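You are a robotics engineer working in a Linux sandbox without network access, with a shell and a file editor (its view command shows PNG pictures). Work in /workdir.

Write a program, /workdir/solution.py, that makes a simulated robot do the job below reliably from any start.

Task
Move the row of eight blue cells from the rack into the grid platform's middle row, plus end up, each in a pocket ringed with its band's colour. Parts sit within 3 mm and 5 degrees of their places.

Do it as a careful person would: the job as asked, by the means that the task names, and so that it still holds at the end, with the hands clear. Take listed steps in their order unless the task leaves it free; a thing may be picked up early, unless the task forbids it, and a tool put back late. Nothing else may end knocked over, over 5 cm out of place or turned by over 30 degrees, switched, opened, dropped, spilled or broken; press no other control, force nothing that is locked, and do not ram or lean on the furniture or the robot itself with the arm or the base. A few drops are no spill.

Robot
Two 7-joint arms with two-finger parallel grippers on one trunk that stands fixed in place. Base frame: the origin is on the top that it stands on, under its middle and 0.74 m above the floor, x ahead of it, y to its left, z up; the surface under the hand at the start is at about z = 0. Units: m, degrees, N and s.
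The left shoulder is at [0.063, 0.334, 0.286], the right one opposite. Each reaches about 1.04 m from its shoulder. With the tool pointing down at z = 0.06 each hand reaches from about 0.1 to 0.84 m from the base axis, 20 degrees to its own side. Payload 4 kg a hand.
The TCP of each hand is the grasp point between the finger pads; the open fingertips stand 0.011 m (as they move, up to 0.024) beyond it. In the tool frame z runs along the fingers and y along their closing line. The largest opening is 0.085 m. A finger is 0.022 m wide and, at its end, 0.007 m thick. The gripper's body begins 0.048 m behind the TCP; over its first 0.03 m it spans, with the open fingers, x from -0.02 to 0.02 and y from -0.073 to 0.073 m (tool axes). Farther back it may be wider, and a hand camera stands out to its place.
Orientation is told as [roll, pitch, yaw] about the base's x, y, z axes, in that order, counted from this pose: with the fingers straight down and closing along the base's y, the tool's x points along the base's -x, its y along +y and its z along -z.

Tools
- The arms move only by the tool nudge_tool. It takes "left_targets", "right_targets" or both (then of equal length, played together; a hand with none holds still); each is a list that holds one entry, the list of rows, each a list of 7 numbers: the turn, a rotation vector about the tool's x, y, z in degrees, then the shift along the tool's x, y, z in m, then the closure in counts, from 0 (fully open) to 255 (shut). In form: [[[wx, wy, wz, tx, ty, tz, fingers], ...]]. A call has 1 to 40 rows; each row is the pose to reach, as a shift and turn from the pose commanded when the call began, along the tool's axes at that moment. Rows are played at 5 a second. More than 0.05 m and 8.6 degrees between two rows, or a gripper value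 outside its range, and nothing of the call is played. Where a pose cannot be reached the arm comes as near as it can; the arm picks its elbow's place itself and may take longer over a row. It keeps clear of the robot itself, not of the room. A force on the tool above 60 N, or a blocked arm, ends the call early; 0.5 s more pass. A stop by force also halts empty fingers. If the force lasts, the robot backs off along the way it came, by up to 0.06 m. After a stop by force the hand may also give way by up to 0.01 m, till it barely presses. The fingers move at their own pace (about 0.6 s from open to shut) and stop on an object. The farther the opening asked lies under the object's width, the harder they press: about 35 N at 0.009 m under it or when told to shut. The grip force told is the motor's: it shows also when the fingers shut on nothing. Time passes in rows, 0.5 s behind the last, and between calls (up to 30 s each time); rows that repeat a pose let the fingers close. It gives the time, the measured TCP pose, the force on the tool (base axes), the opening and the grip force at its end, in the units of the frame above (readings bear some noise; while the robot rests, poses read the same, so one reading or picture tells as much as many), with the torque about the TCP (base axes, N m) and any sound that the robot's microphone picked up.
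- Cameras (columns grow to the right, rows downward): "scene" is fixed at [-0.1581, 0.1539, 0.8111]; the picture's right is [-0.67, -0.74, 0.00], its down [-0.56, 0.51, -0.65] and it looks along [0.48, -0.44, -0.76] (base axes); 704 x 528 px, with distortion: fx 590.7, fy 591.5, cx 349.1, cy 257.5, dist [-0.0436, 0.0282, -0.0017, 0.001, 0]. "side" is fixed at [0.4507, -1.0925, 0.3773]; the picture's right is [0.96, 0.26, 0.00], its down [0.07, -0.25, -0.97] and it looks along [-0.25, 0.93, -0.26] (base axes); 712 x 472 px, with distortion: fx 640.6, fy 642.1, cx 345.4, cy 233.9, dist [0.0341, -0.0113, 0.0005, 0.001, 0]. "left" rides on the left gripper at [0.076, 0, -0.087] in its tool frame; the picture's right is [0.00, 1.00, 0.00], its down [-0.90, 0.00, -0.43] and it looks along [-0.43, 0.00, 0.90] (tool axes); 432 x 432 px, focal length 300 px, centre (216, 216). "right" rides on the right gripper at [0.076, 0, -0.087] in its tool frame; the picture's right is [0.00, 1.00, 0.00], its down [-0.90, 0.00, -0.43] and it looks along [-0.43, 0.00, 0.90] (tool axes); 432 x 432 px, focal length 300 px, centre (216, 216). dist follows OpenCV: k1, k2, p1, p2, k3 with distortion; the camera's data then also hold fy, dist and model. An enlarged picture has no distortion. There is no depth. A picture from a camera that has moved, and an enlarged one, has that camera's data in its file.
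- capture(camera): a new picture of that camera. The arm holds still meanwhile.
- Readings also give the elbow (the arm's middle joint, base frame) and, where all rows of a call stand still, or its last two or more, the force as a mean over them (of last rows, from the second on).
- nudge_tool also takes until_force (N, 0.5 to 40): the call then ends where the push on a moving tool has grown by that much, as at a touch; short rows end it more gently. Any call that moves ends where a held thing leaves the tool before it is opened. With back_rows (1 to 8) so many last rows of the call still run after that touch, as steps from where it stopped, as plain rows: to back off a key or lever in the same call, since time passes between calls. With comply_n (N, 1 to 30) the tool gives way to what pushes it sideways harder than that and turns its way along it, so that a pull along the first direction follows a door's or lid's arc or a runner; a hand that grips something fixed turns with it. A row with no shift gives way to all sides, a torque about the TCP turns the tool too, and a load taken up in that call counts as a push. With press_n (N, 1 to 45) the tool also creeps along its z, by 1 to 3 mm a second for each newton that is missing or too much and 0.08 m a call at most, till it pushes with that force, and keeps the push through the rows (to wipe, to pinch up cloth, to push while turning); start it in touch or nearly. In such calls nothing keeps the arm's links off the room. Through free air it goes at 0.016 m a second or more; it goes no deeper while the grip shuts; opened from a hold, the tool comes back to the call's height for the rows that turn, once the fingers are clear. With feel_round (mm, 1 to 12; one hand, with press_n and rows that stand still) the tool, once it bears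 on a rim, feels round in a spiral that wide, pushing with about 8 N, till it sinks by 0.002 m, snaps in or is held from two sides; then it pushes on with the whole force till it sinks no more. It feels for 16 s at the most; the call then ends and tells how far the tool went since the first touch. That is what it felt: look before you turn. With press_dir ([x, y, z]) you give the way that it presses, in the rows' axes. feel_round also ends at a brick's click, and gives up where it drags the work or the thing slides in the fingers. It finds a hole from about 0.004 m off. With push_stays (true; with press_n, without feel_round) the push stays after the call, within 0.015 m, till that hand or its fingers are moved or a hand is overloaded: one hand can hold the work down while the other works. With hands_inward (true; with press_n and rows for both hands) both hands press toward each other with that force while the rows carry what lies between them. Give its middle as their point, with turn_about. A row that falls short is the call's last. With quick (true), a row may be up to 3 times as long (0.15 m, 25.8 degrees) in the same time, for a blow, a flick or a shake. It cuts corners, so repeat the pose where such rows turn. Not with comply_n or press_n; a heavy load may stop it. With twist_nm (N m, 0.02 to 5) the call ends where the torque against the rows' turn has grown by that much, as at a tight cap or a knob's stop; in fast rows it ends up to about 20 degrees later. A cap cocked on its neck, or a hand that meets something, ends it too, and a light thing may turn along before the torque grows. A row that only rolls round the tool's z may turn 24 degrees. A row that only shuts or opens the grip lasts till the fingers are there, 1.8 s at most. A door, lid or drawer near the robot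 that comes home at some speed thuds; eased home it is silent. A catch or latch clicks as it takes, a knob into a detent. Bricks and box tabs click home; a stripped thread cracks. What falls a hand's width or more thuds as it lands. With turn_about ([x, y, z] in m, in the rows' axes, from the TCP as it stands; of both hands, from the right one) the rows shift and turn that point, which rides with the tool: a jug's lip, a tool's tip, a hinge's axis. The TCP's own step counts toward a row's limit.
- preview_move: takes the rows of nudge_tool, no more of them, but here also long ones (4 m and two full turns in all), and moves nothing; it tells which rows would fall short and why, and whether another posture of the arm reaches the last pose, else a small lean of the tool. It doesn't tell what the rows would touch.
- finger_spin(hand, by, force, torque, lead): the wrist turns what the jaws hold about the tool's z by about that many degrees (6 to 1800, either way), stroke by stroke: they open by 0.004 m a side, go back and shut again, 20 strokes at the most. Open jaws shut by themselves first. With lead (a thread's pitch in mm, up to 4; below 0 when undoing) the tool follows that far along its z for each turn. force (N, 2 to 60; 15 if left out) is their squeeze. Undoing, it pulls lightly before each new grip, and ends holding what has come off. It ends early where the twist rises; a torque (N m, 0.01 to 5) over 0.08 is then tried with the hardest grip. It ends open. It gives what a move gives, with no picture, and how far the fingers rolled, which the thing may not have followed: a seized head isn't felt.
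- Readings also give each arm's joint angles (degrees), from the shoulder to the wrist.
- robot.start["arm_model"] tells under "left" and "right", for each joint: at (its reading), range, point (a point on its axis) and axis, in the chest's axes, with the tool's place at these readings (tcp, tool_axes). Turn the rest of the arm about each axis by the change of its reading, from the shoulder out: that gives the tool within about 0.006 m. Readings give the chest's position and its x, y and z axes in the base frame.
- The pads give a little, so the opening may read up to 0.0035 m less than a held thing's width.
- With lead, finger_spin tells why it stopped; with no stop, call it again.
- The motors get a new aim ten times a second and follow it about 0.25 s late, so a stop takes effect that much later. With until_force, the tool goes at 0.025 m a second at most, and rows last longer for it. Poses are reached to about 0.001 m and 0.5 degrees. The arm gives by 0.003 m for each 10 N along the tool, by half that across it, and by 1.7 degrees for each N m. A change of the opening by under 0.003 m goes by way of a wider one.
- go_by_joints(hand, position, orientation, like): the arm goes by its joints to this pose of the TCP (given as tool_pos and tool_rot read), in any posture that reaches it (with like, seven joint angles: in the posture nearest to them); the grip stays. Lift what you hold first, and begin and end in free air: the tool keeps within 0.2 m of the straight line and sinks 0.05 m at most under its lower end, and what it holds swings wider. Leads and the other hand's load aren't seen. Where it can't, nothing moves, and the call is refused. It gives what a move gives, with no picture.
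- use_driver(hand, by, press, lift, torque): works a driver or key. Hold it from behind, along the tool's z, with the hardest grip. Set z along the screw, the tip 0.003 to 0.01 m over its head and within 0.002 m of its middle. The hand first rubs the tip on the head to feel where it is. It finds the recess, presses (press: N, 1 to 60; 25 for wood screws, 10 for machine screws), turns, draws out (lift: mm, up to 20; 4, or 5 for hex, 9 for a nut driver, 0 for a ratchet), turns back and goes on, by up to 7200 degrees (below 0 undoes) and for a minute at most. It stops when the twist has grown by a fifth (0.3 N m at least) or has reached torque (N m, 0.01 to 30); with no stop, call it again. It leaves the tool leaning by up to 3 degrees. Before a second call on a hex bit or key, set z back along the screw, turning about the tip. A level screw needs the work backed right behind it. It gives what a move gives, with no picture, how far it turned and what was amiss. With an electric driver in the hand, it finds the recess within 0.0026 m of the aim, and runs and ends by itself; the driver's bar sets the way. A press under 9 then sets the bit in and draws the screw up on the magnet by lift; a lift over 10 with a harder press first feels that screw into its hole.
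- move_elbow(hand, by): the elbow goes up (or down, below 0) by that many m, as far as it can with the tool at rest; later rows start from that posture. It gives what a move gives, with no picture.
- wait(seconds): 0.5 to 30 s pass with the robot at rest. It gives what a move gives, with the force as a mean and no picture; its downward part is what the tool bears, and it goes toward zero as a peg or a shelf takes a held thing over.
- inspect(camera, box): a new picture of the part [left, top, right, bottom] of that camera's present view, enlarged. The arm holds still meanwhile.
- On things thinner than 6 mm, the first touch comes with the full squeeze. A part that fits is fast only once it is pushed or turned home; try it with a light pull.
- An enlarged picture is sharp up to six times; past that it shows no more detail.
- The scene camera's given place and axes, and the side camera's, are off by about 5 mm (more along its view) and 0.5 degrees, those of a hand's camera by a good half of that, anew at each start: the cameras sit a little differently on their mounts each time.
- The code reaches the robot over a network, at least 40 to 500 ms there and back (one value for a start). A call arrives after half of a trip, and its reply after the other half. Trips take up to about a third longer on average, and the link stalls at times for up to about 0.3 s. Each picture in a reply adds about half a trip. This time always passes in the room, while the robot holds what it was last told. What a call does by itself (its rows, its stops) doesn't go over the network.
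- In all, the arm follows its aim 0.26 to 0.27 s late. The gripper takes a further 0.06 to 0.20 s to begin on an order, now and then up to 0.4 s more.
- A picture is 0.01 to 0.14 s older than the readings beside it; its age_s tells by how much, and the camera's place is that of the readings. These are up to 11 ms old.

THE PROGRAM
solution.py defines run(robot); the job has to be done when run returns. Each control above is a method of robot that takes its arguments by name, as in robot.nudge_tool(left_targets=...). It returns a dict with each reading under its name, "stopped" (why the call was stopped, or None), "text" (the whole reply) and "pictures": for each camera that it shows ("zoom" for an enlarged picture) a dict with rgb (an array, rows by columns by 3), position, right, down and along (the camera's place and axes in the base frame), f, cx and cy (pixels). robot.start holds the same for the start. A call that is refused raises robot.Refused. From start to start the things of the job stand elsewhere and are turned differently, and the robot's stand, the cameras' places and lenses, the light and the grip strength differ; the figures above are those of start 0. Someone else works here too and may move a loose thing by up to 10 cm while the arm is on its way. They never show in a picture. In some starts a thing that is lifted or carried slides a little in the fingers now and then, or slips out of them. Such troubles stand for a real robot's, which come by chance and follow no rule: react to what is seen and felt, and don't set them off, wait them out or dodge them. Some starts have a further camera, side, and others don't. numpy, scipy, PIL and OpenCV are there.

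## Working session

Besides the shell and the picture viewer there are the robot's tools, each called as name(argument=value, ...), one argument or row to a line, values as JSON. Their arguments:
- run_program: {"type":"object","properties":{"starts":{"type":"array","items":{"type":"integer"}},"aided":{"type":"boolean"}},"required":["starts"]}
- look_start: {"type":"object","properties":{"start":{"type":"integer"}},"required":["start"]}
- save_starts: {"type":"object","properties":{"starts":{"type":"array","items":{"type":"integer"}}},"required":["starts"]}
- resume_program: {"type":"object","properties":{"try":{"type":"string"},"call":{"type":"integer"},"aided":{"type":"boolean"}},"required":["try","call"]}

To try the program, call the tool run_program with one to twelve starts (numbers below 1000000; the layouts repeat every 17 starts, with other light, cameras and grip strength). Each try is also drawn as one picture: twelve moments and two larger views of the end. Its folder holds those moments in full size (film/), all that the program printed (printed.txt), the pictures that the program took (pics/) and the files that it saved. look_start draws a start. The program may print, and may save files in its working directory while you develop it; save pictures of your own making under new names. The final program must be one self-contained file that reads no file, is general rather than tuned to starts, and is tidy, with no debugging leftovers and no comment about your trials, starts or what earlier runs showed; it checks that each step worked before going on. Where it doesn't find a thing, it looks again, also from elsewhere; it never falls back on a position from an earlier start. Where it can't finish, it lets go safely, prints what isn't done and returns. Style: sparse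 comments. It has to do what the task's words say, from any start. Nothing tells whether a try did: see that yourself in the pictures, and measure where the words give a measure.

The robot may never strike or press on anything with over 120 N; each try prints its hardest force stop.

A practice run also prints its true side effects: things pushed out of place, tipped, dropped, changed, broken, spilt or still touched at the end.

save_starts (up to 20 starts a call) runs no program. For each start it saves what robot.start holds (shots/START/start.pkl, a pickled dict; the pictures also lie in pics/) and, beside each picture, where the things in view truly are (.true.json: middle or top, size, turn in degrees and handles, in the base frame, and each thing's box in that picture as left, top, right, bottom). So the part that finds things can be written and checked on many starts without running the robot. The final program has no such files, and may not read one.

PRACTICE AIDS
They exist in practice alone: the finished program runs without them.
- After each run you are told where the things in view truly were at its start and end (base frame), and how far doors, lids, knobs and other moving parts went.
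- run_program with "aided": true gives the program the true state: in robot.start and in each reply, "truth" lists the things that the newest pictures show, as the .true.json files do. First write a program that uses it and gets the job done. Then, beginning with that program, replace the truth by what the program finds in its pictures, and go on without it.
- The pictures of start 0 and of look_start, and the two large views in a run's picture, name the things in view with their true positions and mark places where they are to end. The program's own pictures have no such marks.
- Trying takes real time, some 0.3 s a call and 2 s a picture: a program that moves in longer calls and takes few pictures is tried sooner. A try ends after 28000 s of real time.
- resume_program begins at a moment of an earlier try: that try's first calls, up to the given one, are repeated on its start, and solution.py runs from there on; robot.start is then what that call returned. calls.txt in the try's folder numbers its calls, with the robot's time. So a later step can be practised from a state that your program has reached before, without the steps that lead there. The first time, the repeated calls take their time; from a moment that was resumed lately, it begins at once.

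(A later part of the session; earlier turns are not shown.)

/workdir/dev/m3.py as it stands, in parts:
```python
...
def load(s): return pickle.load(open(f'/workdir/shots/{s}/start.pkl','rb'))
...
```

View /workdir/view/a.png

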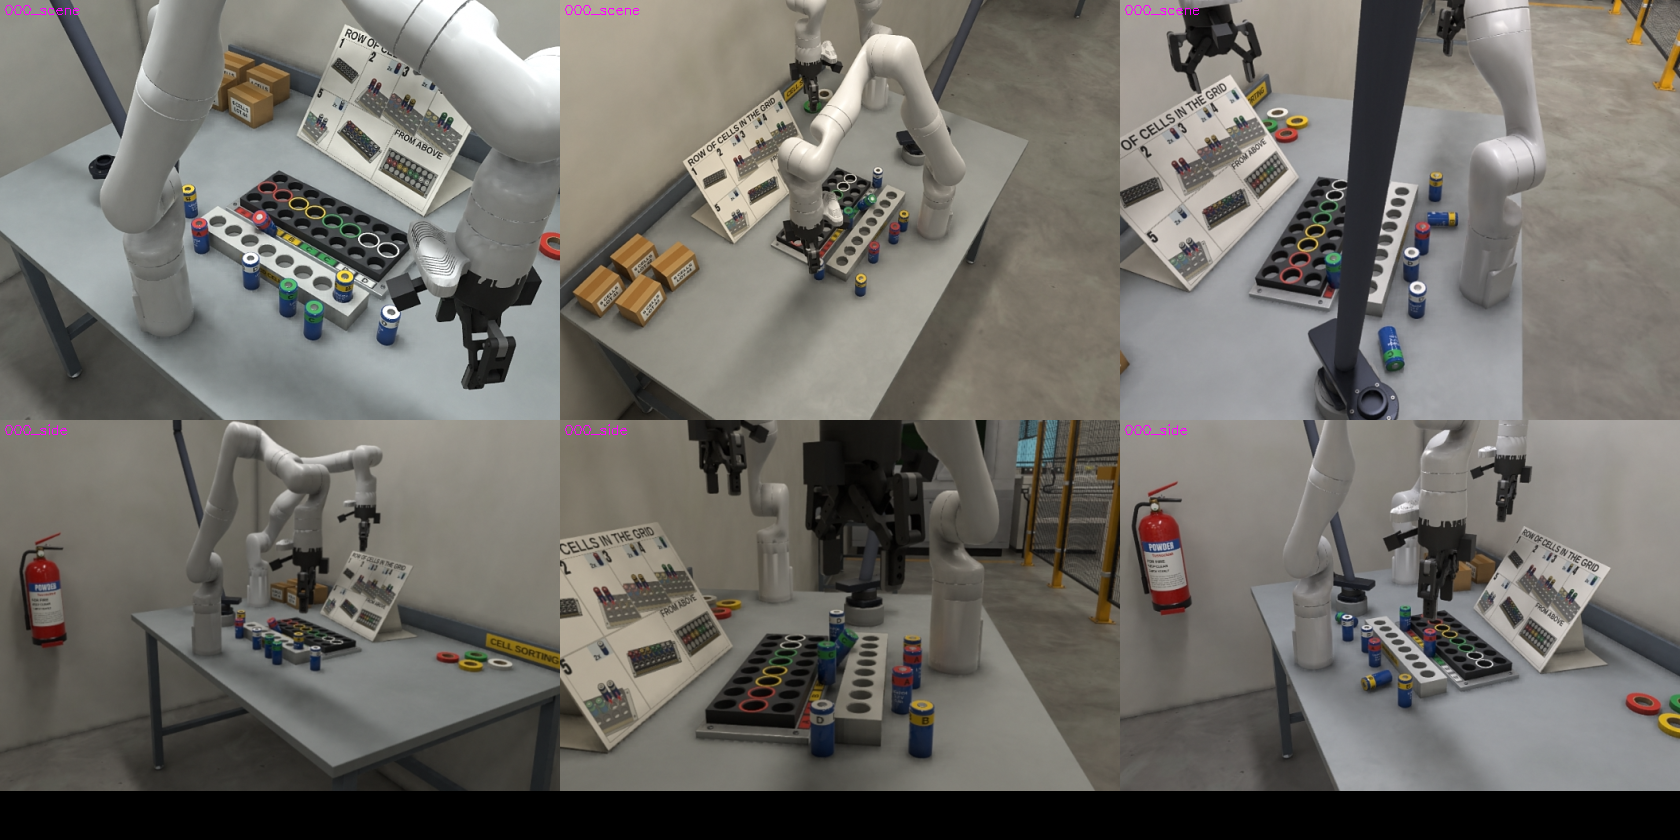

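```bash
cd /workdir; ls -la . src dev runs view | head -120; cat src/a_base.py
```

```text
.:
total 40
drwxr-xr-x  9 agent agent 4096 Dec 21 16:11 .
drwxr-xr-x 22 root  root  4096 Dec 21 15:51 ..
drwxr-xr-x  2 agent agent 4096 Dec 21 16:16 dev
drwxr-xr-x  2 agent agent 4096 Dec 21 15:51 pics
drwxr-xr-x  5 agent agent 4096 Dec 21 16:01 runs
drwxr-xr-x 39 agent agent 4096 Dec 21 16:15 shots
-rw-r--r--  1 agent agent 3791 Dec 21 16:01 solution.py
drwxr-xr-x  2 agent agent 4096 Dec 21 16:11 src
drwxr-xr-x  3 agent agent 4096 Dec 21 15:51 start0
drwxr-xr-x  2 agent agent 4096 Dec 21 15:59 view

dev:
total 88
drwxr-xr-x 2 agent agent  4096 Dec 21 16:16 .
drwxr-xr-x 9 agent agent  4096 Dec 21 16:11 ..
-rw-r--r-- 1 agent agent 17989 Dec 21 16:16 _core.py
-rw-r--r-- 1 agent agent   450 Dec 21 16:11 build.py
-rw-r--r-- 1 agent agent   224 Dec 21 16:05 cal2.npy
-rw-r--r-- 1 agent agent  1474 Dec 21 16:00 geo.py
-rw-r--r-- 1 agent agent   850 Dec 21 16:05 k1.py
-rw-r--r-- 1 agent agent  1452 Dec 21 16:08 k2.py
-rw-r--r-- 1 agent agent   819 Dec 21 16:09 k3.py
-rw-r--r-- 1 agent agent   504 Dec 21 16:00 m1.py
-rw-r--r-- 1 agent agent  2339 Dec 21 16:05 m2.py
-rw-r--r-- 1 agent agent  1298 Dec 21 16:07 m3.py
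-rw-r--r-- 1 agent agent  1047 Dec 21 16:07 m4.py
-rw-r--r-- 1 agent agent  1589 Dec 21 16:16 m5.py
-rw-r--r-- 1 agent agent   805 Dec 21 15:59 mont.py
-rw-r--r-- 1 agent agent   602 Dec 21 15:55 montage.py
-rw-r--r-- 1 agent agent  1999 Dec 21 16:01 probe_base.py
-rw-r--r-- 1 agent agent   686 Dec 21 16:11 t_row.py

runs:
total 20
drwxr-xr-x 5 agent agent 4096 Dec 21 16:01 .
drwxr-xr-x 9 agent agent 4096 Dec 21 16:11 ..
drwxr-xr-x 3 agent agent 4096 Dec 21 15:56 002_start2
drwxr-xr-x 4 agent agent 4096 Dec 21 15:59 003_start2
drwxr-xr-x 4 agent agent 4096 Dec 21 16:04 004_start2

src:
total 32
drwxr-xr-x 2 agent agent 4096 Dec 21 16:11 .
drwxr-xr-x 9 agent agent 4096 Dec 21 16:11 ..
-rw-r--r-- 1 agent agent 4192 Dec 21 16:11 a_base.py
-rw-r--r-- 1 agent agent 7655 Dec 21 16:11 b_arm.py
-rw-r--r-- 1 agent agent 6142 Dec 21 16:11 c_view.py

view:
total 12152
drwxr-xr-x 2 agent agent    4096 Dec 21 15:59 .
drwxr-xr-x 9 agent agent    4096 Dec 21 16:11 ..
-rw-r--r-- 1 agent agent 1746584 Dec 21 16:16 a.png
-rw-r--r-- 1 agent agent 1885153 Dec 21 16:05 b.png
-rw-r--r-- 1 agent agent 3168529 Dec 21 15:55 m0.png
-rw-r--r-- 1 agent agent 3017105 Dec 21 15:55 m1.png
-rw-r--r-- 1 agent agent 2608710 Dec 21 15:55 m2.png
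"""Puts the eight banded cells, plus end up, into the pockets of the grid platform ringed with their colours.

The platform, rack and cells are found by fitting their shapes to the pictures. Each grasp is planned against
that model and checked from close by, and each cell is measured in the fingers against its ring before it goes in.
"""
from dataclasses import dataclass
from functools import lru_cache

import cv2
import numpy as np
from scipy.ndimage import gaussian_filter1d
from scipy.optimize import least_squares
from scipy.spatial.transform import Rotation

COLOURS = ("red", "yellow", "green", "white")  # in the order of the leaflet's steps
CELL_R, CELL_L = 0.016, 0.070
DISC_R, BAND = 0.0146, (0.0155, 0.0295)  # coloured plus face; the band's edges from the cell's middle
PITCH, RING_R = 0.044, 0.0214
FLOOR_Z, GRID_Z, RACK_Z = 0.012, 0.0322, 0.040
WRIST, UPPER_ARM, FOREARM = 0.3095, 0.4208, 0.3143
FULL_OPEN = 0.085
UP = np.array([0.0, 0.0, 1.0])


def unit(v):
    return v / np.maximum(np.linalg.norm(v, axis=-1, keepdims=True), 1e-9)


def turn(vector):
    return Rotation.from_rotvec(vector).as_matrix()


def turn_of(matrix):
    return Rotation.from_matrix(matrix).as_rotvec()


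def turn_between(a, b):
    """The shortest rotation vector that takes direction a to direction b."""
    axis = np.cross(a, b)
    return unit(axis) * np.arctan2(np.linalg.norm(axis), a @ b)


def angle(a, b):
    return np.degrees(np.arccos(np.clip((a * b).sum(-1), -1, 1)))


def heading(yaw):
    return np.stack([np.cos(yaw), np.sin(yaw), np.zeros_like(yaw)], -1)


def square_to(axis):
    """Two directions square to the axis; the first is level."""
    first = unit(np.cross(UP + [1e-4, 0, 0], axis))
    return first, np.cross(axis, first)


def downward(yaw):
    """The tool pointing straight down, with its camera towards yaw."""
    return turn(UP * yaw) @ np.diag([1.0, -1.0, -1.0])


@dataclass(eq=False)
class Pose:
    p: np.ndarray
    R: np.ndarray

    def to_base(self, points):
        return points @ self.R.T + self.p

    def to_local(self, points):
        return (points - self.p) @ self.R

    def shifted(self, by):
        return Pose(self.p + by, self.R)


@dataclass(eq=False)
class Cell:
    centre: np.ndarray
    axis: np.ndarray  # towards the plus end
    colour: str

    @property
    def foot(self):
        return self.centre - self.axis * CELL_L / 2

    @property
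    def half_height(self):
        return CELL_L / 2 * abs(self.axis[2]) + CELL_R * np.hypot(*self.axis[:2])

    def to_base(self, pose):
        return Cell(pose.to_base(self.centre), pose.R @ self.axis, self.colour)

    def to_local(self, pose):
        return Cell(pose.to_local(self.centre), self.axis @ pose.R, self.colour)


def level_pose(x, y, yaw):
    return Pose(np.array([x, y, 0.0]), turn(UP * yaw))


def row_places(z):
    """The middles of a row of eight holes, in the frame of the platform or the rack."""
    return np.array([[(i - 3.5) * PITCH, 0.0, z] for i in range(8)])


def fingertip(opening):
    """How far the fingertips stand beyond the TCP; they swing on a link."""
    return np.sqrt(0.0575 ** 2 - (opening / 2 - 0.0057) ** 2) - 0.033


def finger_boxes(opening):
    """Boxes round both fingers, as (low, high) corners in the tool frame."""
    tip, pad = fingertip(opening), opening / 2
    one = [((-0.011, pad, tip - 0.012), (0.011, pad + 0.008, tip)),
           ((-0.011, pad, tip - 0.038), (0.011, pad + 0.014, tip - 0.012)),
           ((-0.014, pad, tip - 0.060), (0.014, pad + 0.033, tip - 0.038)),
           ((-0.020, pad + 0.004, -0.048), (0.020, min(pad + 0.042, 0.073), tip - 0.048))]
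    return one + [((lo[0], -hi[1], lo[2]), (hi[0], -lo[1], hi[2])) for lo, hi in one]


PALM = ((-0.020, -0.073, -0.090), (0.020, 0.073, -0.048))
HAND_BOXES = (((-0.038, -0.040, -0.142), (0.038, 0.040, -0.080)),
              ((0.040, -0.014, -0.125), (0.100, 0.014, -0.081)),
              ((0.030, -0.047, -0.165), (0.078, 0.047, -0.142)),
              ((-0.060, -0.020, -0.125), (-0.038, 0.020, -0.083)))


def corners(box):
    lo, hi = box
    return np.array([[x, y, z] for x in (lo[0], hi[0]) for y in (lo[1], hi[1]) for z in (lo[2], hi[2])])
```

```bash
cd /workdir; cat src/b_arm.py; cat src/c_view.py; cat dev/build.py dev/probe_base.py dev/m5.py dev/geo.py dev/m2.py dev/t_row.py
```

```text
# ---------------------------------------------------------------- the arms

def straight(start, goal, step=0.035):
    """Poses along a line, without the first."""
    spin = turn_of(goal.R @ start.R.T)
    count = int(np.ceil(max(np.linalg.norm(goal.p - start.p) / step, np.degrees(np.linalg.norm(spin)) / 7.5, 1e-6)))
    return [Pose(start.p + (goal.p - start.p) * t, turn(spin * t) @ start.R) for t in np.arange(1, count + 1) / count]


class Arm:
    def __init__(self, robot, side):
        self.robot, self.side = robot, side
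        model, chest = robot.start["arm_model"][side], np.array(robot.start["chest position"])
        self.zero, self.limits = np.radians(model["at"]), np.array(model["range"])
        self.points, self.axes = np.array(model["point"]) + chest, unit(np.array(model["axis"]))
        self.home = Pose(np.array(model["tcp"]) + chest, np.array(model["tool_axes"]).T)
        self.shoulder = np.array([*self.points[0, :2], self.points[1, 2]])
        self.spin_sign = -np.sign(self.axes[6] @ self.home.R[:, 2])
        self.reading = robot.start
        self.opening = FULL_OPEN

    @property
    def pose(self):
        rpy = Rotation.from_euler("xyz", self.reading[self.side + "_tool_rot"], degrees=True)
        return Pose(np.array(self.reading[self.side + "_tool_pos"]), rpy.as_matrix() @ np.diag([-1.0, 1.0, -1.0]))

    @property
    def joints(self):
        return np.array(self.reading[self.side + "_joint angles"])

    @property
    def width(self):
        return self.reading[self.side + "_gripper_width"]

    def forward(self, joints):
        """The tool's pose and each joint's point and axis."""
        pose, points, axes = Pose(np.zeros(3), np.eye(3)), [], []
        steps = turn(self.axes * (np.radians(joints) - self.zero)[:, None])
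        for point, axis, step in zip(self.points, self.axes, steps):
            points.append(pose.to_base(point))
            axes.append(pose.R @ axis)
            pose = Pose(pose.to_base(point - step @ point), pose.R @ step)
        return Pose(pose.to_base(self.home.p), pose.R @ self.home.R), np.array(points), np.array(axes)

    def follow(self, poses, joints):
        """The joint angles that the arm passes through, as it moves its joints the least."""
        passed = []
        for goal in poses:
            for _ in range(2):
                pose, points, axes = self.forward(joints)
                jacobian = np.vstack([np.cross(axes, pose.p - points).T, axes.T])
                error = np.r_[goal.p - pose.p, turn_of(goal.R @ pose.R.T)]
                step = jacobian.T @ np.linalg.solve(jacobian @ jacobian.T + 1e-5 * np.eye(6), error)
                joints = joints + np.degrees(step)
            passed.append(joints)
        return np.array(passed)

    def slack(self, p, R):
        """Degrees to spare before a limit or a straight wrist, with the elbow up. Takes stacks of poses."""
        along = R[..., 2]
        reach = p - WRIST * along - self.shoulder
        length, out = np.linalg.norm(reach, axis=-1, keepdims=True), unit(reach)
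        cosine = (length[..., 0] ** 2 - UPPER_ARM ** 2 - FOREARM ** 2) / (2 * UPPER_ARM * FOREARM)
        bend = np.degrees(np.arccos(np.clip(cosine, -1, 1)))
        ahead = (length ** 2 + UPPER_ARM ** 2 - FOREARM ** 2) / (2 * length)
        rise = np.sqrt(np.maximum(UPPER_ARM ** 2 - ahead ** 2, 0))
        forearm = unit(reach - ahead * out - rise * unit(UP - out * out[..., 2:]))
        wrist = angle(forearm, along)
        outer = unit(forearm - along * (forearm * along).sum(-1, keepdims=True))
        twist = angle(np.cross(outer, along), unit(np.cross(out, -UP)))
        return np.min([2 * (142 - bend), bend - 20, wrist - 12, 112 - wrist, 100 - twist,
                       (150 - angle(outer, R[..., 0])) / 2], axis=0)

    def polar(self, pose):
        """The wrist's bearing and distance from the shoulder, the TCP's height, and the tool's lean and spin."""
        reach = pose.p - WRIST * pose.R[:, 2] - self.shoulder
        bearing = np.arctan2(reach[1], reach[0])
        local = turn(-UP * bearing) @ pose.R
        lean = turn_between(-UP, local[:, 2])
        flat = turn(-lean) @ local
        return np.array([bearing, np.hypot(*reach[:2]), pose.p[2], *lean[:2], np.arctan2(flat[1, 0], flat[0, 0])])

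    def from_polar(self, values):
        bearing, radius, z, lean_x, lean_y, spin = values
        R = turn(UP * bearing) @ turn([lean_x, lean_y, 0]) @ downward(spin)
        p = self.shoulder + radius * heading(bearing) + WRIST * R[:, 2]
        return Pose(np.array([p[0], p[1], z]), R)

    def swing(self, start, goal, last_joint):
        """Poses on an arc round the shoulder, spinning the way that keeps the last joint off its stop."""
        a, b = self.polar(start), self.polar(goal)
        a[5] += 2 * np.pi * np.round((self.spin_sign * np.radians(last_joint) - a[5]) / (2 * np.pi))
        fine = [self.from_polar(a + (b - a) * t) for t in np.linspace(0, 1, 9)]
        count = int(np.ceil(8 * max(max(np.linalg.norm(u.p - v.p) / 0.04,
                                        np.degrees(np.linalg.norm(turn_of(u.R @ v.R.T))) / 8)
                                    for u, v in zip(fine, fine[1:])) + 1e-6))
        return [self.from_polar(a + (b - a) * t) for t in np.arange(1, count + 1) / count]

    def rows(self, poses):
        here, closure = self.pose, round(255 * (1 - self.opening / FULL_OPEN))
        rows = [[*np.degrees(turn_of(here.R.T @ pose.R)).tolist(), *here.to_local(pose.p).tolist(), closure]
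                for pose in poses]
        return {self.side + "_targets": [rows]}

    def play(self, poses, **options):
        """Moves through the poses. False if the move was stopped or fell short."""
        while poses:
            here = self.pose
            poses = straight(here, poses[0]) + poses[1:]
            turned = [np.linalg.norm(turn_of(here.R.T @ pose.R)) > 3.0 for pose in poses[:40]]
            count = turned.index(True) if any(turned) else len(turned)
            self.reading = self.robot.nudge_tool(**self.rows(poses[:count]), **options)
            if self.reading["stopped"] or np.linalg.norm(self.pose.p - poses[count - 1].p) > 0.008:
                return False
            poses = poses[count:]
        return True

    def settle(self, goal, within=0.0005, tries=3):
        for _ in range(tries):
            here = self.pose
            if np.linalg.norm(here.p - goal.p) < within and np.linalg.norm(turn_of(goal.R @ here.R.T)) < 0.01:
                break
            if not self.play([goal, goal]):
                return False
        return True

    def grip(self, opening):
        self.opening = opening
        return self.play([self.pose])

    def elbow_swivel(self):
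        """Degrees by which the elbow has swung out of the upright plane through shoulder and wrist."""
        points = self.forward(self.joints)[1]
        out, elbow = unit(points[5] - self.shoulder), points[3] - self.shoulder
        return angle(unit(elbow - out * (elbow @ out)), unit(UP - out * out[2]))

    def go_elbow_up(self, goal):
        bearing, *_, spin = self.polar(goal)
        like = [np.degrees(bearing) * self.axes[0, 2], 20, 0, 90, 0, 70, np.degrees(spin) * self.spin_sign]
        rpy = Rotation.from_matrix(goal.R @ np.diag([-1.0, 1.0, -1.0])).as_euler("xyz", degrees=True)
        try:
            self.reading = self.robot.go_by_joints(hand=self.side, position=goal.p.tolist(),
                                                   orientation=rpy.tolist(), like=[float(v) for v in like])
        except self.robot.Refused:
            return False
        return not self.reading["stopped"]


# ---------------------------------------------------------------- pictures

class View:
    """A picture with its camera. mount is that camera's correction (shift and turn), shared by its pictures."""

    def __init__(self, picture, mount, arm=None):
        self.rgb, self.mount = np.asarray(picture["rgb"], np.float32), mount
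        axes = np.array([picture["right"], picture["down"], picture["along"]], float).T
        self.given = Pose(np.array(picture["position"], float), turn(turn_of(axes)))
        self.focal = np.array([picture["f"], picture.get("fy", picture["f"])])
        self.centre = np.array([picture["cx"], picture["cy"]]) - 0.5
        self.dist = np.array(picture.get("dist", np.zeros(5)), float)
        self.free = np.ones(self.rgb.shape[:2], np.float32)
        self.tool = arm.pose if arm else None
        if arm:
            for box in finger_boxes(arm.width) + [((-0.02, -0.073, -0.07), (0.02, 0.073, -0.055))]:
                hull = cv2.convexHull(np.int32(np.round(self.project(self.tool.to_base(corners(box))))))
                cv2.fillConvexPoly(self.free, hull, 0.0)

    @property
    def pose(self):
        return Pose(self.given.to_base(self.mount[:3]), self.given.R @ turn(self.mount[3:]))

    def project(self, points):
        local = self.pose.to_local(points)
        xy = local[..., :2] / np.maximum(local[..., 2:], 1e-3)
        if self.dist.any():
            k1, k2, p1, p2, k3 = self.dist
            xy = np.clip(xy, -1.5, 1.5)
            x, y, r = xy[..., 0], xy[..., 1], (xy ** 2).sum(-1)
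            gain = 1 + r * (k1 + r * (k2 + r * k3))
            xy = np.stack([x * gain + 2 * p1 * x * y + p2 * (r + 2 * x * x),
                           y * gain + p1 * (r + 2 * y * y) + 2 * p2 * x * y], -1)
        return np.clip(xy * self.focal + self.centre, -5000, 5000)

    def at_height(self, pixels, z):
        pose, xy = self.pose, (pixels - self.centre) / self.focal
        rays = np.concatenate([xy, np.ones_like(xy[..., :1])], -1) @ pose.R.T
        return pose.p + rays * ((z - pose.p[2]) / np.minimum(rays[..., 2], -1e-3))[..., None]

    def pixels_per_metre(self, point):
        return self.focal[0] / np.maximum(self.pose.to_local(point)[..., 2], 0.02)


def sample(image, pixels):
    """The image at a two-dimensional array of pixel places; zero outside it."""
    return cv2.remap(image, np.asarray(pixels, np.float32), None, cv2.INTER_LINEAR)


def ramp(value, low, high):
    return np.clip((value - low) / (high - low), 0, 1)


def find_edges(view, image, points, beyond, reach, least):
    """Looks from each model point towards the one beyond it for where the image falls most steeply.

    Returns which were found, their pixels, and the directions searched.
    """
    pixels = view.project(points)
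    normals = unit(view.project(beyond) - pixels)
    steps = np.arange(-reach - 1, reach + 1.01, 0.5)
    line = pixels[:, None] + steps[None, :, None] * normals[:, None]
    fall = -gaussian_filter1d(sample(image, line), 1.5, axis=1, order=1, mode="nearest") * 2
    best = (fall * (1 - 0.5 * (steps / (reach + 1)) ** 2))[:, 1:-1].argmax(1) + 1
    before, peak, after = (fall[np.arange(len(best)), best + k] for k in (-1, 0, 1))
    offset = steps[best] + np.clip(0.25 * (before - after) / np.minimum(before - 2 * peak + after, -1e-6), -0.5, 0.5)
    found = (peak > least) & (np.abs(offset) < reach) & (sample(view.free, line).min(1) > 0.5)
    return found, (pixels + offset[:, None] * normals)[found], normals[found]


# ---------------------------------------------------------------- the platform and the rack

MAP_STEP = 0.002


def plan_view(view, z, middle, half):
    """The picture as seen from straight above, true to scale at height z, and where it is valid."""
    offsets = np.arange(-half, half + 1e-9, MAP_STEP)
    x, y = np.meshgrid(middle[0] + offsets, middle[1] + offsets)
    pixels = view.project(np.stack([x, y, np.full_like(x, z)], -1))
    return sample(view.rgb, pixels), sample(view.free, pixels) > 0.99


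def circle_mean(image, inner, outer):
    size = int(outer / MAP_STEP) + 1
    radius = np.hypot(*np.mgrid[-size:size + 1, -size:size + 1]) * MAP_STEP
    kernel = ramp(radius, inner - 0.001, inner + 0.001) * ramp(-radius, -outer - 0.001, -outer + 0.001)
    return cv2.filter2D(image, -1, np.float32(kernel / kernel.sum()))


def ring_marks(rgb):
    """High where a thin bright ring lies on a dark ground."""
    value = np.log(rgb.max(2) + 15)
    line = np.minimum(value - cv2.morphologyEx(value, cv2.MORPH_OPEN, np.ones((5, 5))), 0.6)
    return circle_mean(line, 0.0185, 0.021) - circle_mean(line, 0.025, 0.032)


def hole_marks(rgb):
    """High where a round hole lies in a pale ground."""
    value = rgb.min(2)
    pale = value / (cv2.dilate(value, np.ones((25, 25))) + 10)
    rim, hole = circle_mean(pale, 0.0195, 0.022), circle_mean(pale, -1, 0.015)
    return np.minimum(rim - hole, 0.3) * ramp(rim, 0.55, 0.8)


def find_row(views, marks, z, middle, half, allowed=None):
    """The level pose of the best row of eight marks, and their mean strength."""
    total = seen = 0
    for view in views:
        rgb, valid = plan_view(view, z, middle, half)
        valid = circle_mean(np.float32(valid), -1, 0.03) > 0.98
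        total, seen = total + marks(rgb) * valid, seen + valid
    strength = np.float32(total / np.maximum(seen, 1))
    size, best = strength.shape[0], (-np.inf, None)
    padded = np.pad(strength, 80)
    offsets = np.arange(size) * MAP_STEP - half
    if allowed:
        places = np.stack([*np.meshgrid(middle[0] + offsets, middle[1] + offsets), np.zeros((size, size))], -1)
    barred = 0 if allowed is None else np.float32(~allowed(places))
    for yaw in np.radians(np.arange(0, 180, 1.0)):
        shifts = np.int32(np.round(row_places(0)[:, :1] * heading(yaw)[:2] / MAP_STEP)) + 80
        score = sum(padded[j:j + size, i:i + size] for i, j in shifts) / 8 - barred
        j, i = np.unravel_index(score.argmax(), score.shape)
        if score[j, i] > best[0]:
            best = score[j, i], level_pose(middle[0] + offsets[i], middle[1] + offsets[j], yaw)
    return best[1], best[0]
import glob,sys
def core(): return ''.join(open(f).read() for f in sorted(glob.glob('/workdir/src/*.py')))
def load():
    import types
    m=types.ModuleType('sol'); sys.modules['sol']=m; src=core(); open('/workdir/dev/_core.py','w').write(src)
    exec(compile(src,'/workdir/dev/_core.py','exec'),m.__dict__); return m
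if __name__=='__main__':
    open('/workdir/solution.py','w').write(core()+''.join('\n\n'+open(f).read() for f in sys.argv[1:]))
import numpy as np, pickle, time
from scipy.spatial.transform import Rotation as Rot
R0=np.diag([-1.,1,-1])
def rot(rpy): return Rot.from_euler('xyz',rpy,degrees=True).as_matrix()@R0
def ypr(yaw,ty=0,tx=0): return rot([0,0,yaw])@Rot.from_euler('yx',[ty,tx],degrees=True).as_matrix()
class P:
    def __init__(s,robot):
        s.robot=robot; s.log=[]; s.r=robot.start; s.g={'left':0,'right':0}
    def call(s,name,**k):
        t=time.time()
        try: r=getattr(s.robot,name)(**k)
        except s.robot.Refused as e:
            print(name,'REFUSED',e); return None
        if 'left_tool_pos' in r: s.r=r
        s.log.append((name,k,dict(r,state={a:b for a,b in s.r.items() if a not in('pictures','truth','text')})))
        extra={a:b for a,b in r.items() if not a.startswith(('left_','right_','chest')) and a not in('text','pictures','truth','time','taken') and b is not None}
        h=k.get('hand') or ('left' if 'left_targets' in k else 'right')
        print(len(s.log),name,{a:b for a,b in k.items() if 'targets' not in a},'real %.1f'%(time.time()-t),extra)
        if 'left_tool_pos' in r: print('    ',r['time'],*[r[h+'_'+a] for a in('tool_pos','tool_rot','joint angles','elbow','gripper_width','gripper_force','ft_force')])
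        return r
    def pose(s,h): return np.array(s.r[h+'_tool_pos']),rot(s.r[h+'_tool_rot'])
    def move(s,h,p,R=None,g=None,step=0.04,hold=1,name='nudge_tool',**k):
        p0,Q=s.pose(h)
        if R is None: R=Q
        if g is not None: s.g[h]=g
        t=Q.T@(np.array(p)-p0); w=Rot.from_matrix(Q.T@R).as_rotvec(degrees=True)
        n=int(max(1,np.ceil(np.linalg.norm(t)/step),np.ceil(np.linalg.norm(w)/8)))
        rows=[[*map(float,w*min(i,n)/n),*map(float,t*min(i,n)/n),s.g[h]] for i in range(1,n+1+hold)]
        return s.call(name,**{h+'_targets':[rows]},**k)
    def grip(s,h,g): 
        s.g[h]=g
        return s.call('nudge_tool',**{h+'_targets':[[[0,0,0,0,0,0,g]]]})
    def save(s): pickle.dump((s.robot.start,s.log),open('log.pkl','wb'))
from m3 import *
import glob
def truth(s):
    seen={}
    for f in glob.glob(f'/workdir/shots/{s}/pics/*.true.json'):
        for t in json.load(open(f))['things']: seen[(t['name'],tuple(t['centre']))]=t
    return list(seen.values())
def frame(s):
    r=[t for t in truth(s%17) if t['name']=='cell rack'][0]; a=np.radians(r['yaw']); u=np.array([np.cos(a),np.sin(a),0]); v=np.array([-u[1],u[0],0])
    return np.r_[r['centre'][:2],0]+0.155*v,u,v
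if __name__=='__main__':
    ims=[]
    for s,cam in[(2,'scene'),(6,'scene'),(12,'scene'),(14,'scene'),(0,'scene'),(4,'scene')]:
        c=Cam(load(s)['pictures'][cam]); o,u,v=frame(s); res=.003
        U,V=np.meshgrid(np.arange(-.9,.9,res),np.arange(.7,-.7,-res))
        Pw=o+U[...,None]*u+V[...,None]*v
        uv=c.proj(Pw).astype(np.float32); uv[((Pw-c.p)@c.R[2]<.1)|(np.abs(((Pw-c.p)@c.R[0])/((Pw-c.p)@c.R[2]))>.7)]=-9
        im=cv2.remap(c.rgb,uv[...,0],uv[...,1],cv2.INTER_LINEAR)
        for k in np.arange(-.8,.9,.1):
            for j in np.arange(-.6,.7,.1): cv2.circle(im,(int((k+.9)/res),int((.7-j)/res)),2 if abs(k)>.01 and abs(j)>.01 else 3,(255,0,0),-1)
        ims.append(im[...,::-1].copy())
    mont(ims,'/workdir/view/a.png',3)
    for s in range(17):
        o,u,v=frame(s); d=load(s)
        lf=[t for t in truth(s) if t['name']=='leaflet'][0]
        f=lambda p:np.round([(np.array(p)-o)@u,(np.array(p)-o)@v],3)
        print(s,'post',f([0,0,0]),'L',f([.06,.33,0]),'R',f([.06,-.33,0]),'leaf',f(lf['centre']),'handL',f(d['left_tool_pos']),'handR',f(d['right_tool_pos']),d['left_joint angles'],d['right_joint angles'])
import numpy as np,cv2,pickle,json
from scipy.spatial.transform import Rotation as Rot
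from scipy.optimize import least_squares
class Cam:
    def __init__(s,p):
        s.rgb=p['rgb']; s.p=np.array(p['position'],float); s.R=np.array([p['right'],p['down'],p['along']],float)
        u,_,v=np.linalg.svd(s.R); s.R=u@v
        s.f=p['f']; s.fy=p.get('fy',p['f']); s.cx=p['cx']; s.cy=p['cy']; s.d=np.array(p.get('dist',[0]*5),float)
    def proj(s,P):
        q=(np.asarray(P,float)-s.p)@s.R.T; x=q[...,0]/q[...,2]; y=q[...,1]/q[...,2]
        k1,k2,p1,p2,k3=s.d; r=x*x+y*y; a=1+k1*r+k2*r*r+k3*r**3
        return np.stack([s.f*(x*a+2*p1*x*y+p2*(r+2*x*x))+s.cx, s.fy*(y*a+p1*(r+2*y*y)+2*p2*x*y)+s.cy],-1)
    def ray(s,uv):
        K=np.array([[s.f,0,s.cx],[0,s.fy,s.cy],[0,0,1]])
        xy=cv2.undistortPoints(np.array(uv,float).reshape(-1,1,2),K,s.d).reshape(-1,2)
        d=np.c_[xy,np.ones(len(xy))]@s.R
        return d/np.linalg.norm(d,axis=1)[:,None]
    def onz(s,uv,z):
        d=s.ray(uv); return s.p+d*((z-s.p[2])/d[:,2])[:,None]
def rect(cam,z,x0,x1,y0,y1,res=0.0005):
    xs=np.arange(x0,x1,res); ys=np.arange(y1,y0,-res)
    X,Y=np.meshgrid(xs,ys); uv=cam.proj(np.stack([X,Y,np.full_like(X,z)],-1)).astype(np.float32)-0.5
    return cv2.remap(cam.rgb,uv[...,0],uv[...,1],cv2.INTER_CUBIC)
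def pics(run):
    s,L=pickle.load(open(f'/workdir/runs/{run}/log.pkl','rb'))
    return s,[(n,k,r,Cam(list(r['pictures'].values())[0])) for n,k,r in L if r.get('pictures')]
from geo import *
from scipy.ndimage import map_coordinates,gaussian_filter1d
V=[]
for run in('003_start2','004_start2'):
    s,P=pics(run)
    V+=[(c,r) for n,k,r,c in P if k.get('camera')=='right']
V=[c for c,r in V]
V=V[:8]+V[-9:]+V[22:24]
for c in V: c.p0=c.p.copy(); c.R0=c.R.copy(); c.val=c.rgb.max(2).astype(float)
ang=np.linspace(0,2*np.pi,36,endpoint=False)
def setcal(x):
    for c in V:
        c.p=c.p0+c.R0.T@x[:3]; c.R=Rot.from_rotvec(x[3:6]).as_matrix()@c.R0
def pts(x,i,a,dr=0):
    px,py,yaw,z,pitch,rad=x[6:12]
    u=(i-3.5)*pitch
    return np.stack([px+u*np.cos(yaw)+(rad+dr)*np.cos(a),py+u*np.sin(yaw)+(rad+dr)*np.sin(a),z+0*a],-1)
x=np.r_[np.zeros(6),0.3,0.023,0,0.0322,0.044,0.0212]
I,A=[v.ravel() for v in np.meshgrid(np.arange(8),ang)]
for it,reach in enumerate((0.005,0.003,0.0015,0.001)):
    setcal(x); obs=[]
    for c in V:
        d=np.linspace(-reach,reach,41)
        uv=np.stack([c.proj(pts(x,I,A,k)) for k in d],1)-0.5
        ok=(uv.min((1,2))>1)&(uv.max((1,2))<430)&(np.abs(np.sin(A))>0.35)
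        pr=map_coordinates(c.val,[uv[...,1],uv[...,0]],order=1)
        g=-np.gradient(gaussian_filter1d(pr,2,axis=1),axis=1)/(d[1]-d[0])*0.001
        k=g.argmax(1); ok&=(k>0)&(k<40)&(g.max(1)>25)
        n=np.arange(len(k)); m=uv[n,k]+0.5
        tang=c.proj(pts(x,I,A+.01))-c.proj(pts(x,I,A-.01)); nn=np.stack([tang[:,1],-tang[:,0]],1); nn/=np.linalg.norm(nn,axis=1)[:,None]
        obs.append((I[ok],A[ok],m[ok],nn[ok]))
    def res(x,each=False):
        setcal(x)
        r=[((c.proj(pts(x,i,a))-m)*nn).sum(1)*300/c.f for c,(i,a,m,nn) in zip(V,obs)]
        return r if each else np.concatenate(r+[[(x[9]-0.0322)*1e5],x[:3]*100])
    x=least_squares(res,x,loss='cauchy',f_scale=.4,x_scale=1e-3).x
    print(np.round(x[:3]*1e3,2),np.round(np.degrees(x[3:6]),3),np.round(x[6:],5))
for r in res(x,True): print(len(r),np.round(np.median(np.abs(r)),2) if len(r) else '',end='; ')
setcal(x)
ims=[rect(V[3],0.0322,0.22,0.38,-0.06,0.10,0.0002),rect(V[5],0.0322,0.22,0.38,-0.06,0.10,0.0002)]
c=V[13]
im=rect(c,0.0322,0.12,0.2,-0.016,0.064,0.0001)
for r in (0.016,0.017,0.018,0.019,0.021): cv2.ellipse(im,(int((x[6]-3.5*x[10]-0.12)/1e-4),int((0.064-x[7])/1e-4)),(int(r/1e-4),)*2,0,-10,10,(0,255,0),1)
cv2.imwrite('/workdir/view/a.png',np.hstack([i[:800,:800] for i in (ims[0],im)])[...,::-1])
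np.save('cal2.npy',x)
import build,time,sys; S=build.load()
from m5 import *
import os
for s in sorted(map(int,os.listdir('/workdir/shots'))):
    d=load(s); o,u,v=frame(s); t=time.time()
    V=[S.View(d['pictures']['scene'],np.zeros(6))]
    g,sc=S.find_row(V,S.ring_marks,S.GRID_Z,(0.4,0),0.5)
    def allowed(P):
        l=g.to_local(P); return (np.abs(l[...,1])>0.09)
    r,sr=S.find_row(V,S.hole_marks,S.RACK_Z,g.p,0.4,allowed)
    print(s,'grid err',np.round((g.p-o)[:2]*1e3),round(float(min(S.angle(g.R[:,0],u),S.angle(g.R[:,0],-u))),1),round(float(sc),2),'rack',np.round((r.p-o+.155*v)[:2]*1e3),round(float(min(S.angle(r.R[:,0],u),S.angle(r.R[:,0],-u))),1),round(float(sr),2),round(time.time()-t,1))
```

```bash
cd /workdir; cat dev/m3.py dev/mont.py; ls runs/004_start2 runs/004_start2/pics; python3 - <<'E'
import json
for t in json.load(open('shots/2/pics/000_scene.true.json'))['things']: print(t)
E
python3 dev/mont.py view/a.png 2 0 start0/pics/000_scene.png start0/pics/000_side.png start0/pics/000_left.png start0/pics/000_right.png
```

```text
from geo import *
from mont import mont
def load(s): return pickle.load(open(f'/workdir/shots/{s}/start.pkl','rb'))
def box(lo,hi):
    c=np.array([[x,y,z] for x in(lo[0],hi[0]) for y in(lo[1],hi[1]) for z in(lo[2],hi[2])])
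    return [c[[i,j]] for i in range(8) for j in range(i) if bin(i^j).count('1')==1]
def circ(c,r,z):
    a=np.linspace(0,2*np.pi,33); return np.c_[c[0]+r*np.cos(a),c[1]+r*np.sin(a),z+0*a]
def crop(c,centre,half,lines,size=440):
    u=c.proj(centre); h=half*c.f/np.linalg.norm(np.array(centre)-c.p); k=size/2/h
    M=np.array([[k,0,size/2-k*(u[0]-.5)],[0,k,size/2-k*(u[1]-.5)]])
    im=cv2.warpAffine(c.rgb,M,(size,size),flags=cv2.INTER_CUBIC)
    im=(255*(im/255.)**.7).astype(np.uint8)
    for l in lines: cv2.polylines(im,[np.int32((c.proj(l)-u)*k+size/2)],False,(255,0,0),1)
    return im[...,::-1].copy()
if __name__=='__main__':
    L=[circ((0,0),.046,0),circ((0,0),.046,.04),np.array([[0,0,0],[0,0,.5]])]+box((-.11,-.035,.075),(.05,.035,.1))+[circ((-.04,0),.02,z) for z in(.15,.25,.35)]
    ims=[]
    for s,cam in [(2,'scene'),(2,'side'),(3,'scene'),(5,'scene'),(7,'scene'),(14,'scene'),(15,'scene'),(1,'side'),(13,'side'),(6,'side'),(4,'side'),(0,'side')]:
        ims.append(crop(Cam(load(s)['pictures'][cam]),[0,0,.15],.2,L))
    mont(ims,'/workdir/view/a.png',4)
import sys,cv2,numpy as np
def mont(files,out,cols=3,size=None,label=True):
    ims=[cv2.imread(f) if isinstance(f,str) else f for f in files]
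    if size: ims=[cv2.resize(i,(size,int(i.shape[0]*size/i.shape[1])),interpolation=cv2.INTER_AREA if i.shape[1]>size else cv2.INTER_CUBIC) for i in ims]
    H=max(i.shape[0] for i in ims);W=max(i.shape[1] for i in ims)
    rows=(len(ims)+cols-1)//cols
    m=np.zeros((rows*H,cols*W,3),np.uint8)
    for k,i in enumerate(ims):
        i=i.copy()
        if label and isinstance(files[k],str): cv2.putText(i,files[k].split('/')[-1][:-4],(4,14),0,.45,(255,0,255),1)
        m[k//cols*H:k//cols*H+i.shape[0],k%cols*W:k%cols*W+i.shape[1]]=i
    cv2.imwrite(out,m)
if __name__=='__main__':
    mont(sys.argv[4:],sys.argv[1],int(sys.argv[2]),int(sys.argv[3]) or None)
runs/004_start2:
calls.txt
film
film.png
log.pkl
pics
printed.txt
solution.py

runs/004_start2/pics:
000_left.json
000_left.png
000_right.json
000_right.png
000_scene.json
000_scene.png
000_side.json
000_side.png
009_right.json
009_right.png
010_zoom.json
010_zoom.png
012_right.json
012_right.png
013_zoom.json
013_zoom.png
015_right.json
015_right.png
016_zoom.json
016_zoom.png
018_right.json
018_right.png
019_zoom.json
019_zoom.png
022_right.json
022_right.png
023_zoom.json
023_zoom.png
025_right.json
025_right.png
026_zoom.json
026_zoom.png
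028_right.json
028_right.png
029_zoom.json
029_zoom.png
032_right.json
032_right.png
033_zoom.json
033_zoom.png
035_scene.json
035_scene.png
036_side.json
036_side.png
038_scene.json
038_scene.png
039_side.json
039_side.png
041_right.json
041_right.png
043_right.json
043_right.png
045_right.json
045_right.png
048_right.json
048_right.png
050_right.json
050_right.png
052_right.json
052_right.png
054_right.json
054_right.png
057_right.json
057_right.png
060_right.json
060_right.png
062_right.json
062_right.png
064_side.json
064_side.png
066_right.json
066_right.png
067_zoom.json
067_zoom.png
072_right.json
072_right.png
073_zoom.json
073_zoom.png
075_right.json
075_right.png
078_right.json
078_right.png
080_right.json
080_right.png
081_scene.json
081_scene.png
{'name': 'green-banded cell', 'centre': [0.189, -0.229, 0.035], 'size': [0.032, 0.032, 0.07], 'yaw': -125.0, 'tilt': 0, 'foot_top_z': [0.0, 0.071], 'box': [220, 289, 244, 337]}
{'name': 'red-banded cell', 'centre': [0.328, -0.226, 0.035], 'size': [0.032, 0.032, 0.07], 'yaw': -14.0, 'tilt': 0, 'foot_top_z': [0.0, 0.071], 'box': [270, 338, 296, 390]}
{'name': 'white-banded cell', 'centre': [0.391, -0.081, 0.044], 'size': [0.032, 0.032, 0.07], 'yaw': 80.0, 'tilt': 26, 'foot_top_z': [0.004, 0.083], 'box': [374, 321, 411, 364]}
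{'name': 'yellow-banded cell', 'centre': [0.308, -0.08, 0.044], 'size': [0.032, 0.032, 0.07], 'yaw': -95.0, 'tilt': 28, 'foot_top_z': [0.005, 0.083], 'box': [340, 291, 376, 332]}
{'name': 'white-banded cell', 'centre': [0.218, -0.06, 0.047], 'size': [0.032, 0.032, 0.07], 'yaw': 73.0, 'tilt': 0, 'foot_top_z': [0.012, 0.083], 'box': [324, 253, 345, 300]}
{'name': 'red-banded cell', 'centre': [0.39, -0.194, 0.035], 'size': [0.032, 0.032, 0.07], 'yaw': 104.0, 'tilt': 0, 'foot_top_z': [0.0, 0.071], 'box': [315, 354, 340, 407]}
{'name': 'green-banded cell', 'centre': [0.259, -0.229, 0.035], 'size': [0.032, 0.032, 0.07], 'yaw': 123.0, 'tilt': 0, 'foot_top_z': [0.0, 0.071], 'box': [243, 313, 269, 363]}
{'name': 'yellow-banded cell', 'centre': [0.503, -0.191, 0.035], 'size': [0.032, 0.032, 0.07], 'yaw': 13.0, 'tilt': 0, 'foot_top_z': [0.0, 0.071], 'box': [368, 405, 395, 461]}
{'name': 'leaflet', 'centre': [0.426, 0.23, 0.133], 'size': [0.42, 0.193, 0.265], 'yaw': -2.0, 'tilt': 0, 'foot_top_z': [0.0, 0.265], 'box': [425, 107, 716, 400]}
{'name': 'cell rack', 'centre': [0.3, -0.131, 0.02], 'size': [0.376, 0.068, 0.04], 'yaw': 0.0, 'tilt': 0, 'foot_top_z': [0.0, 0.04], 'box': [246, 257, 430, 430]}
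```

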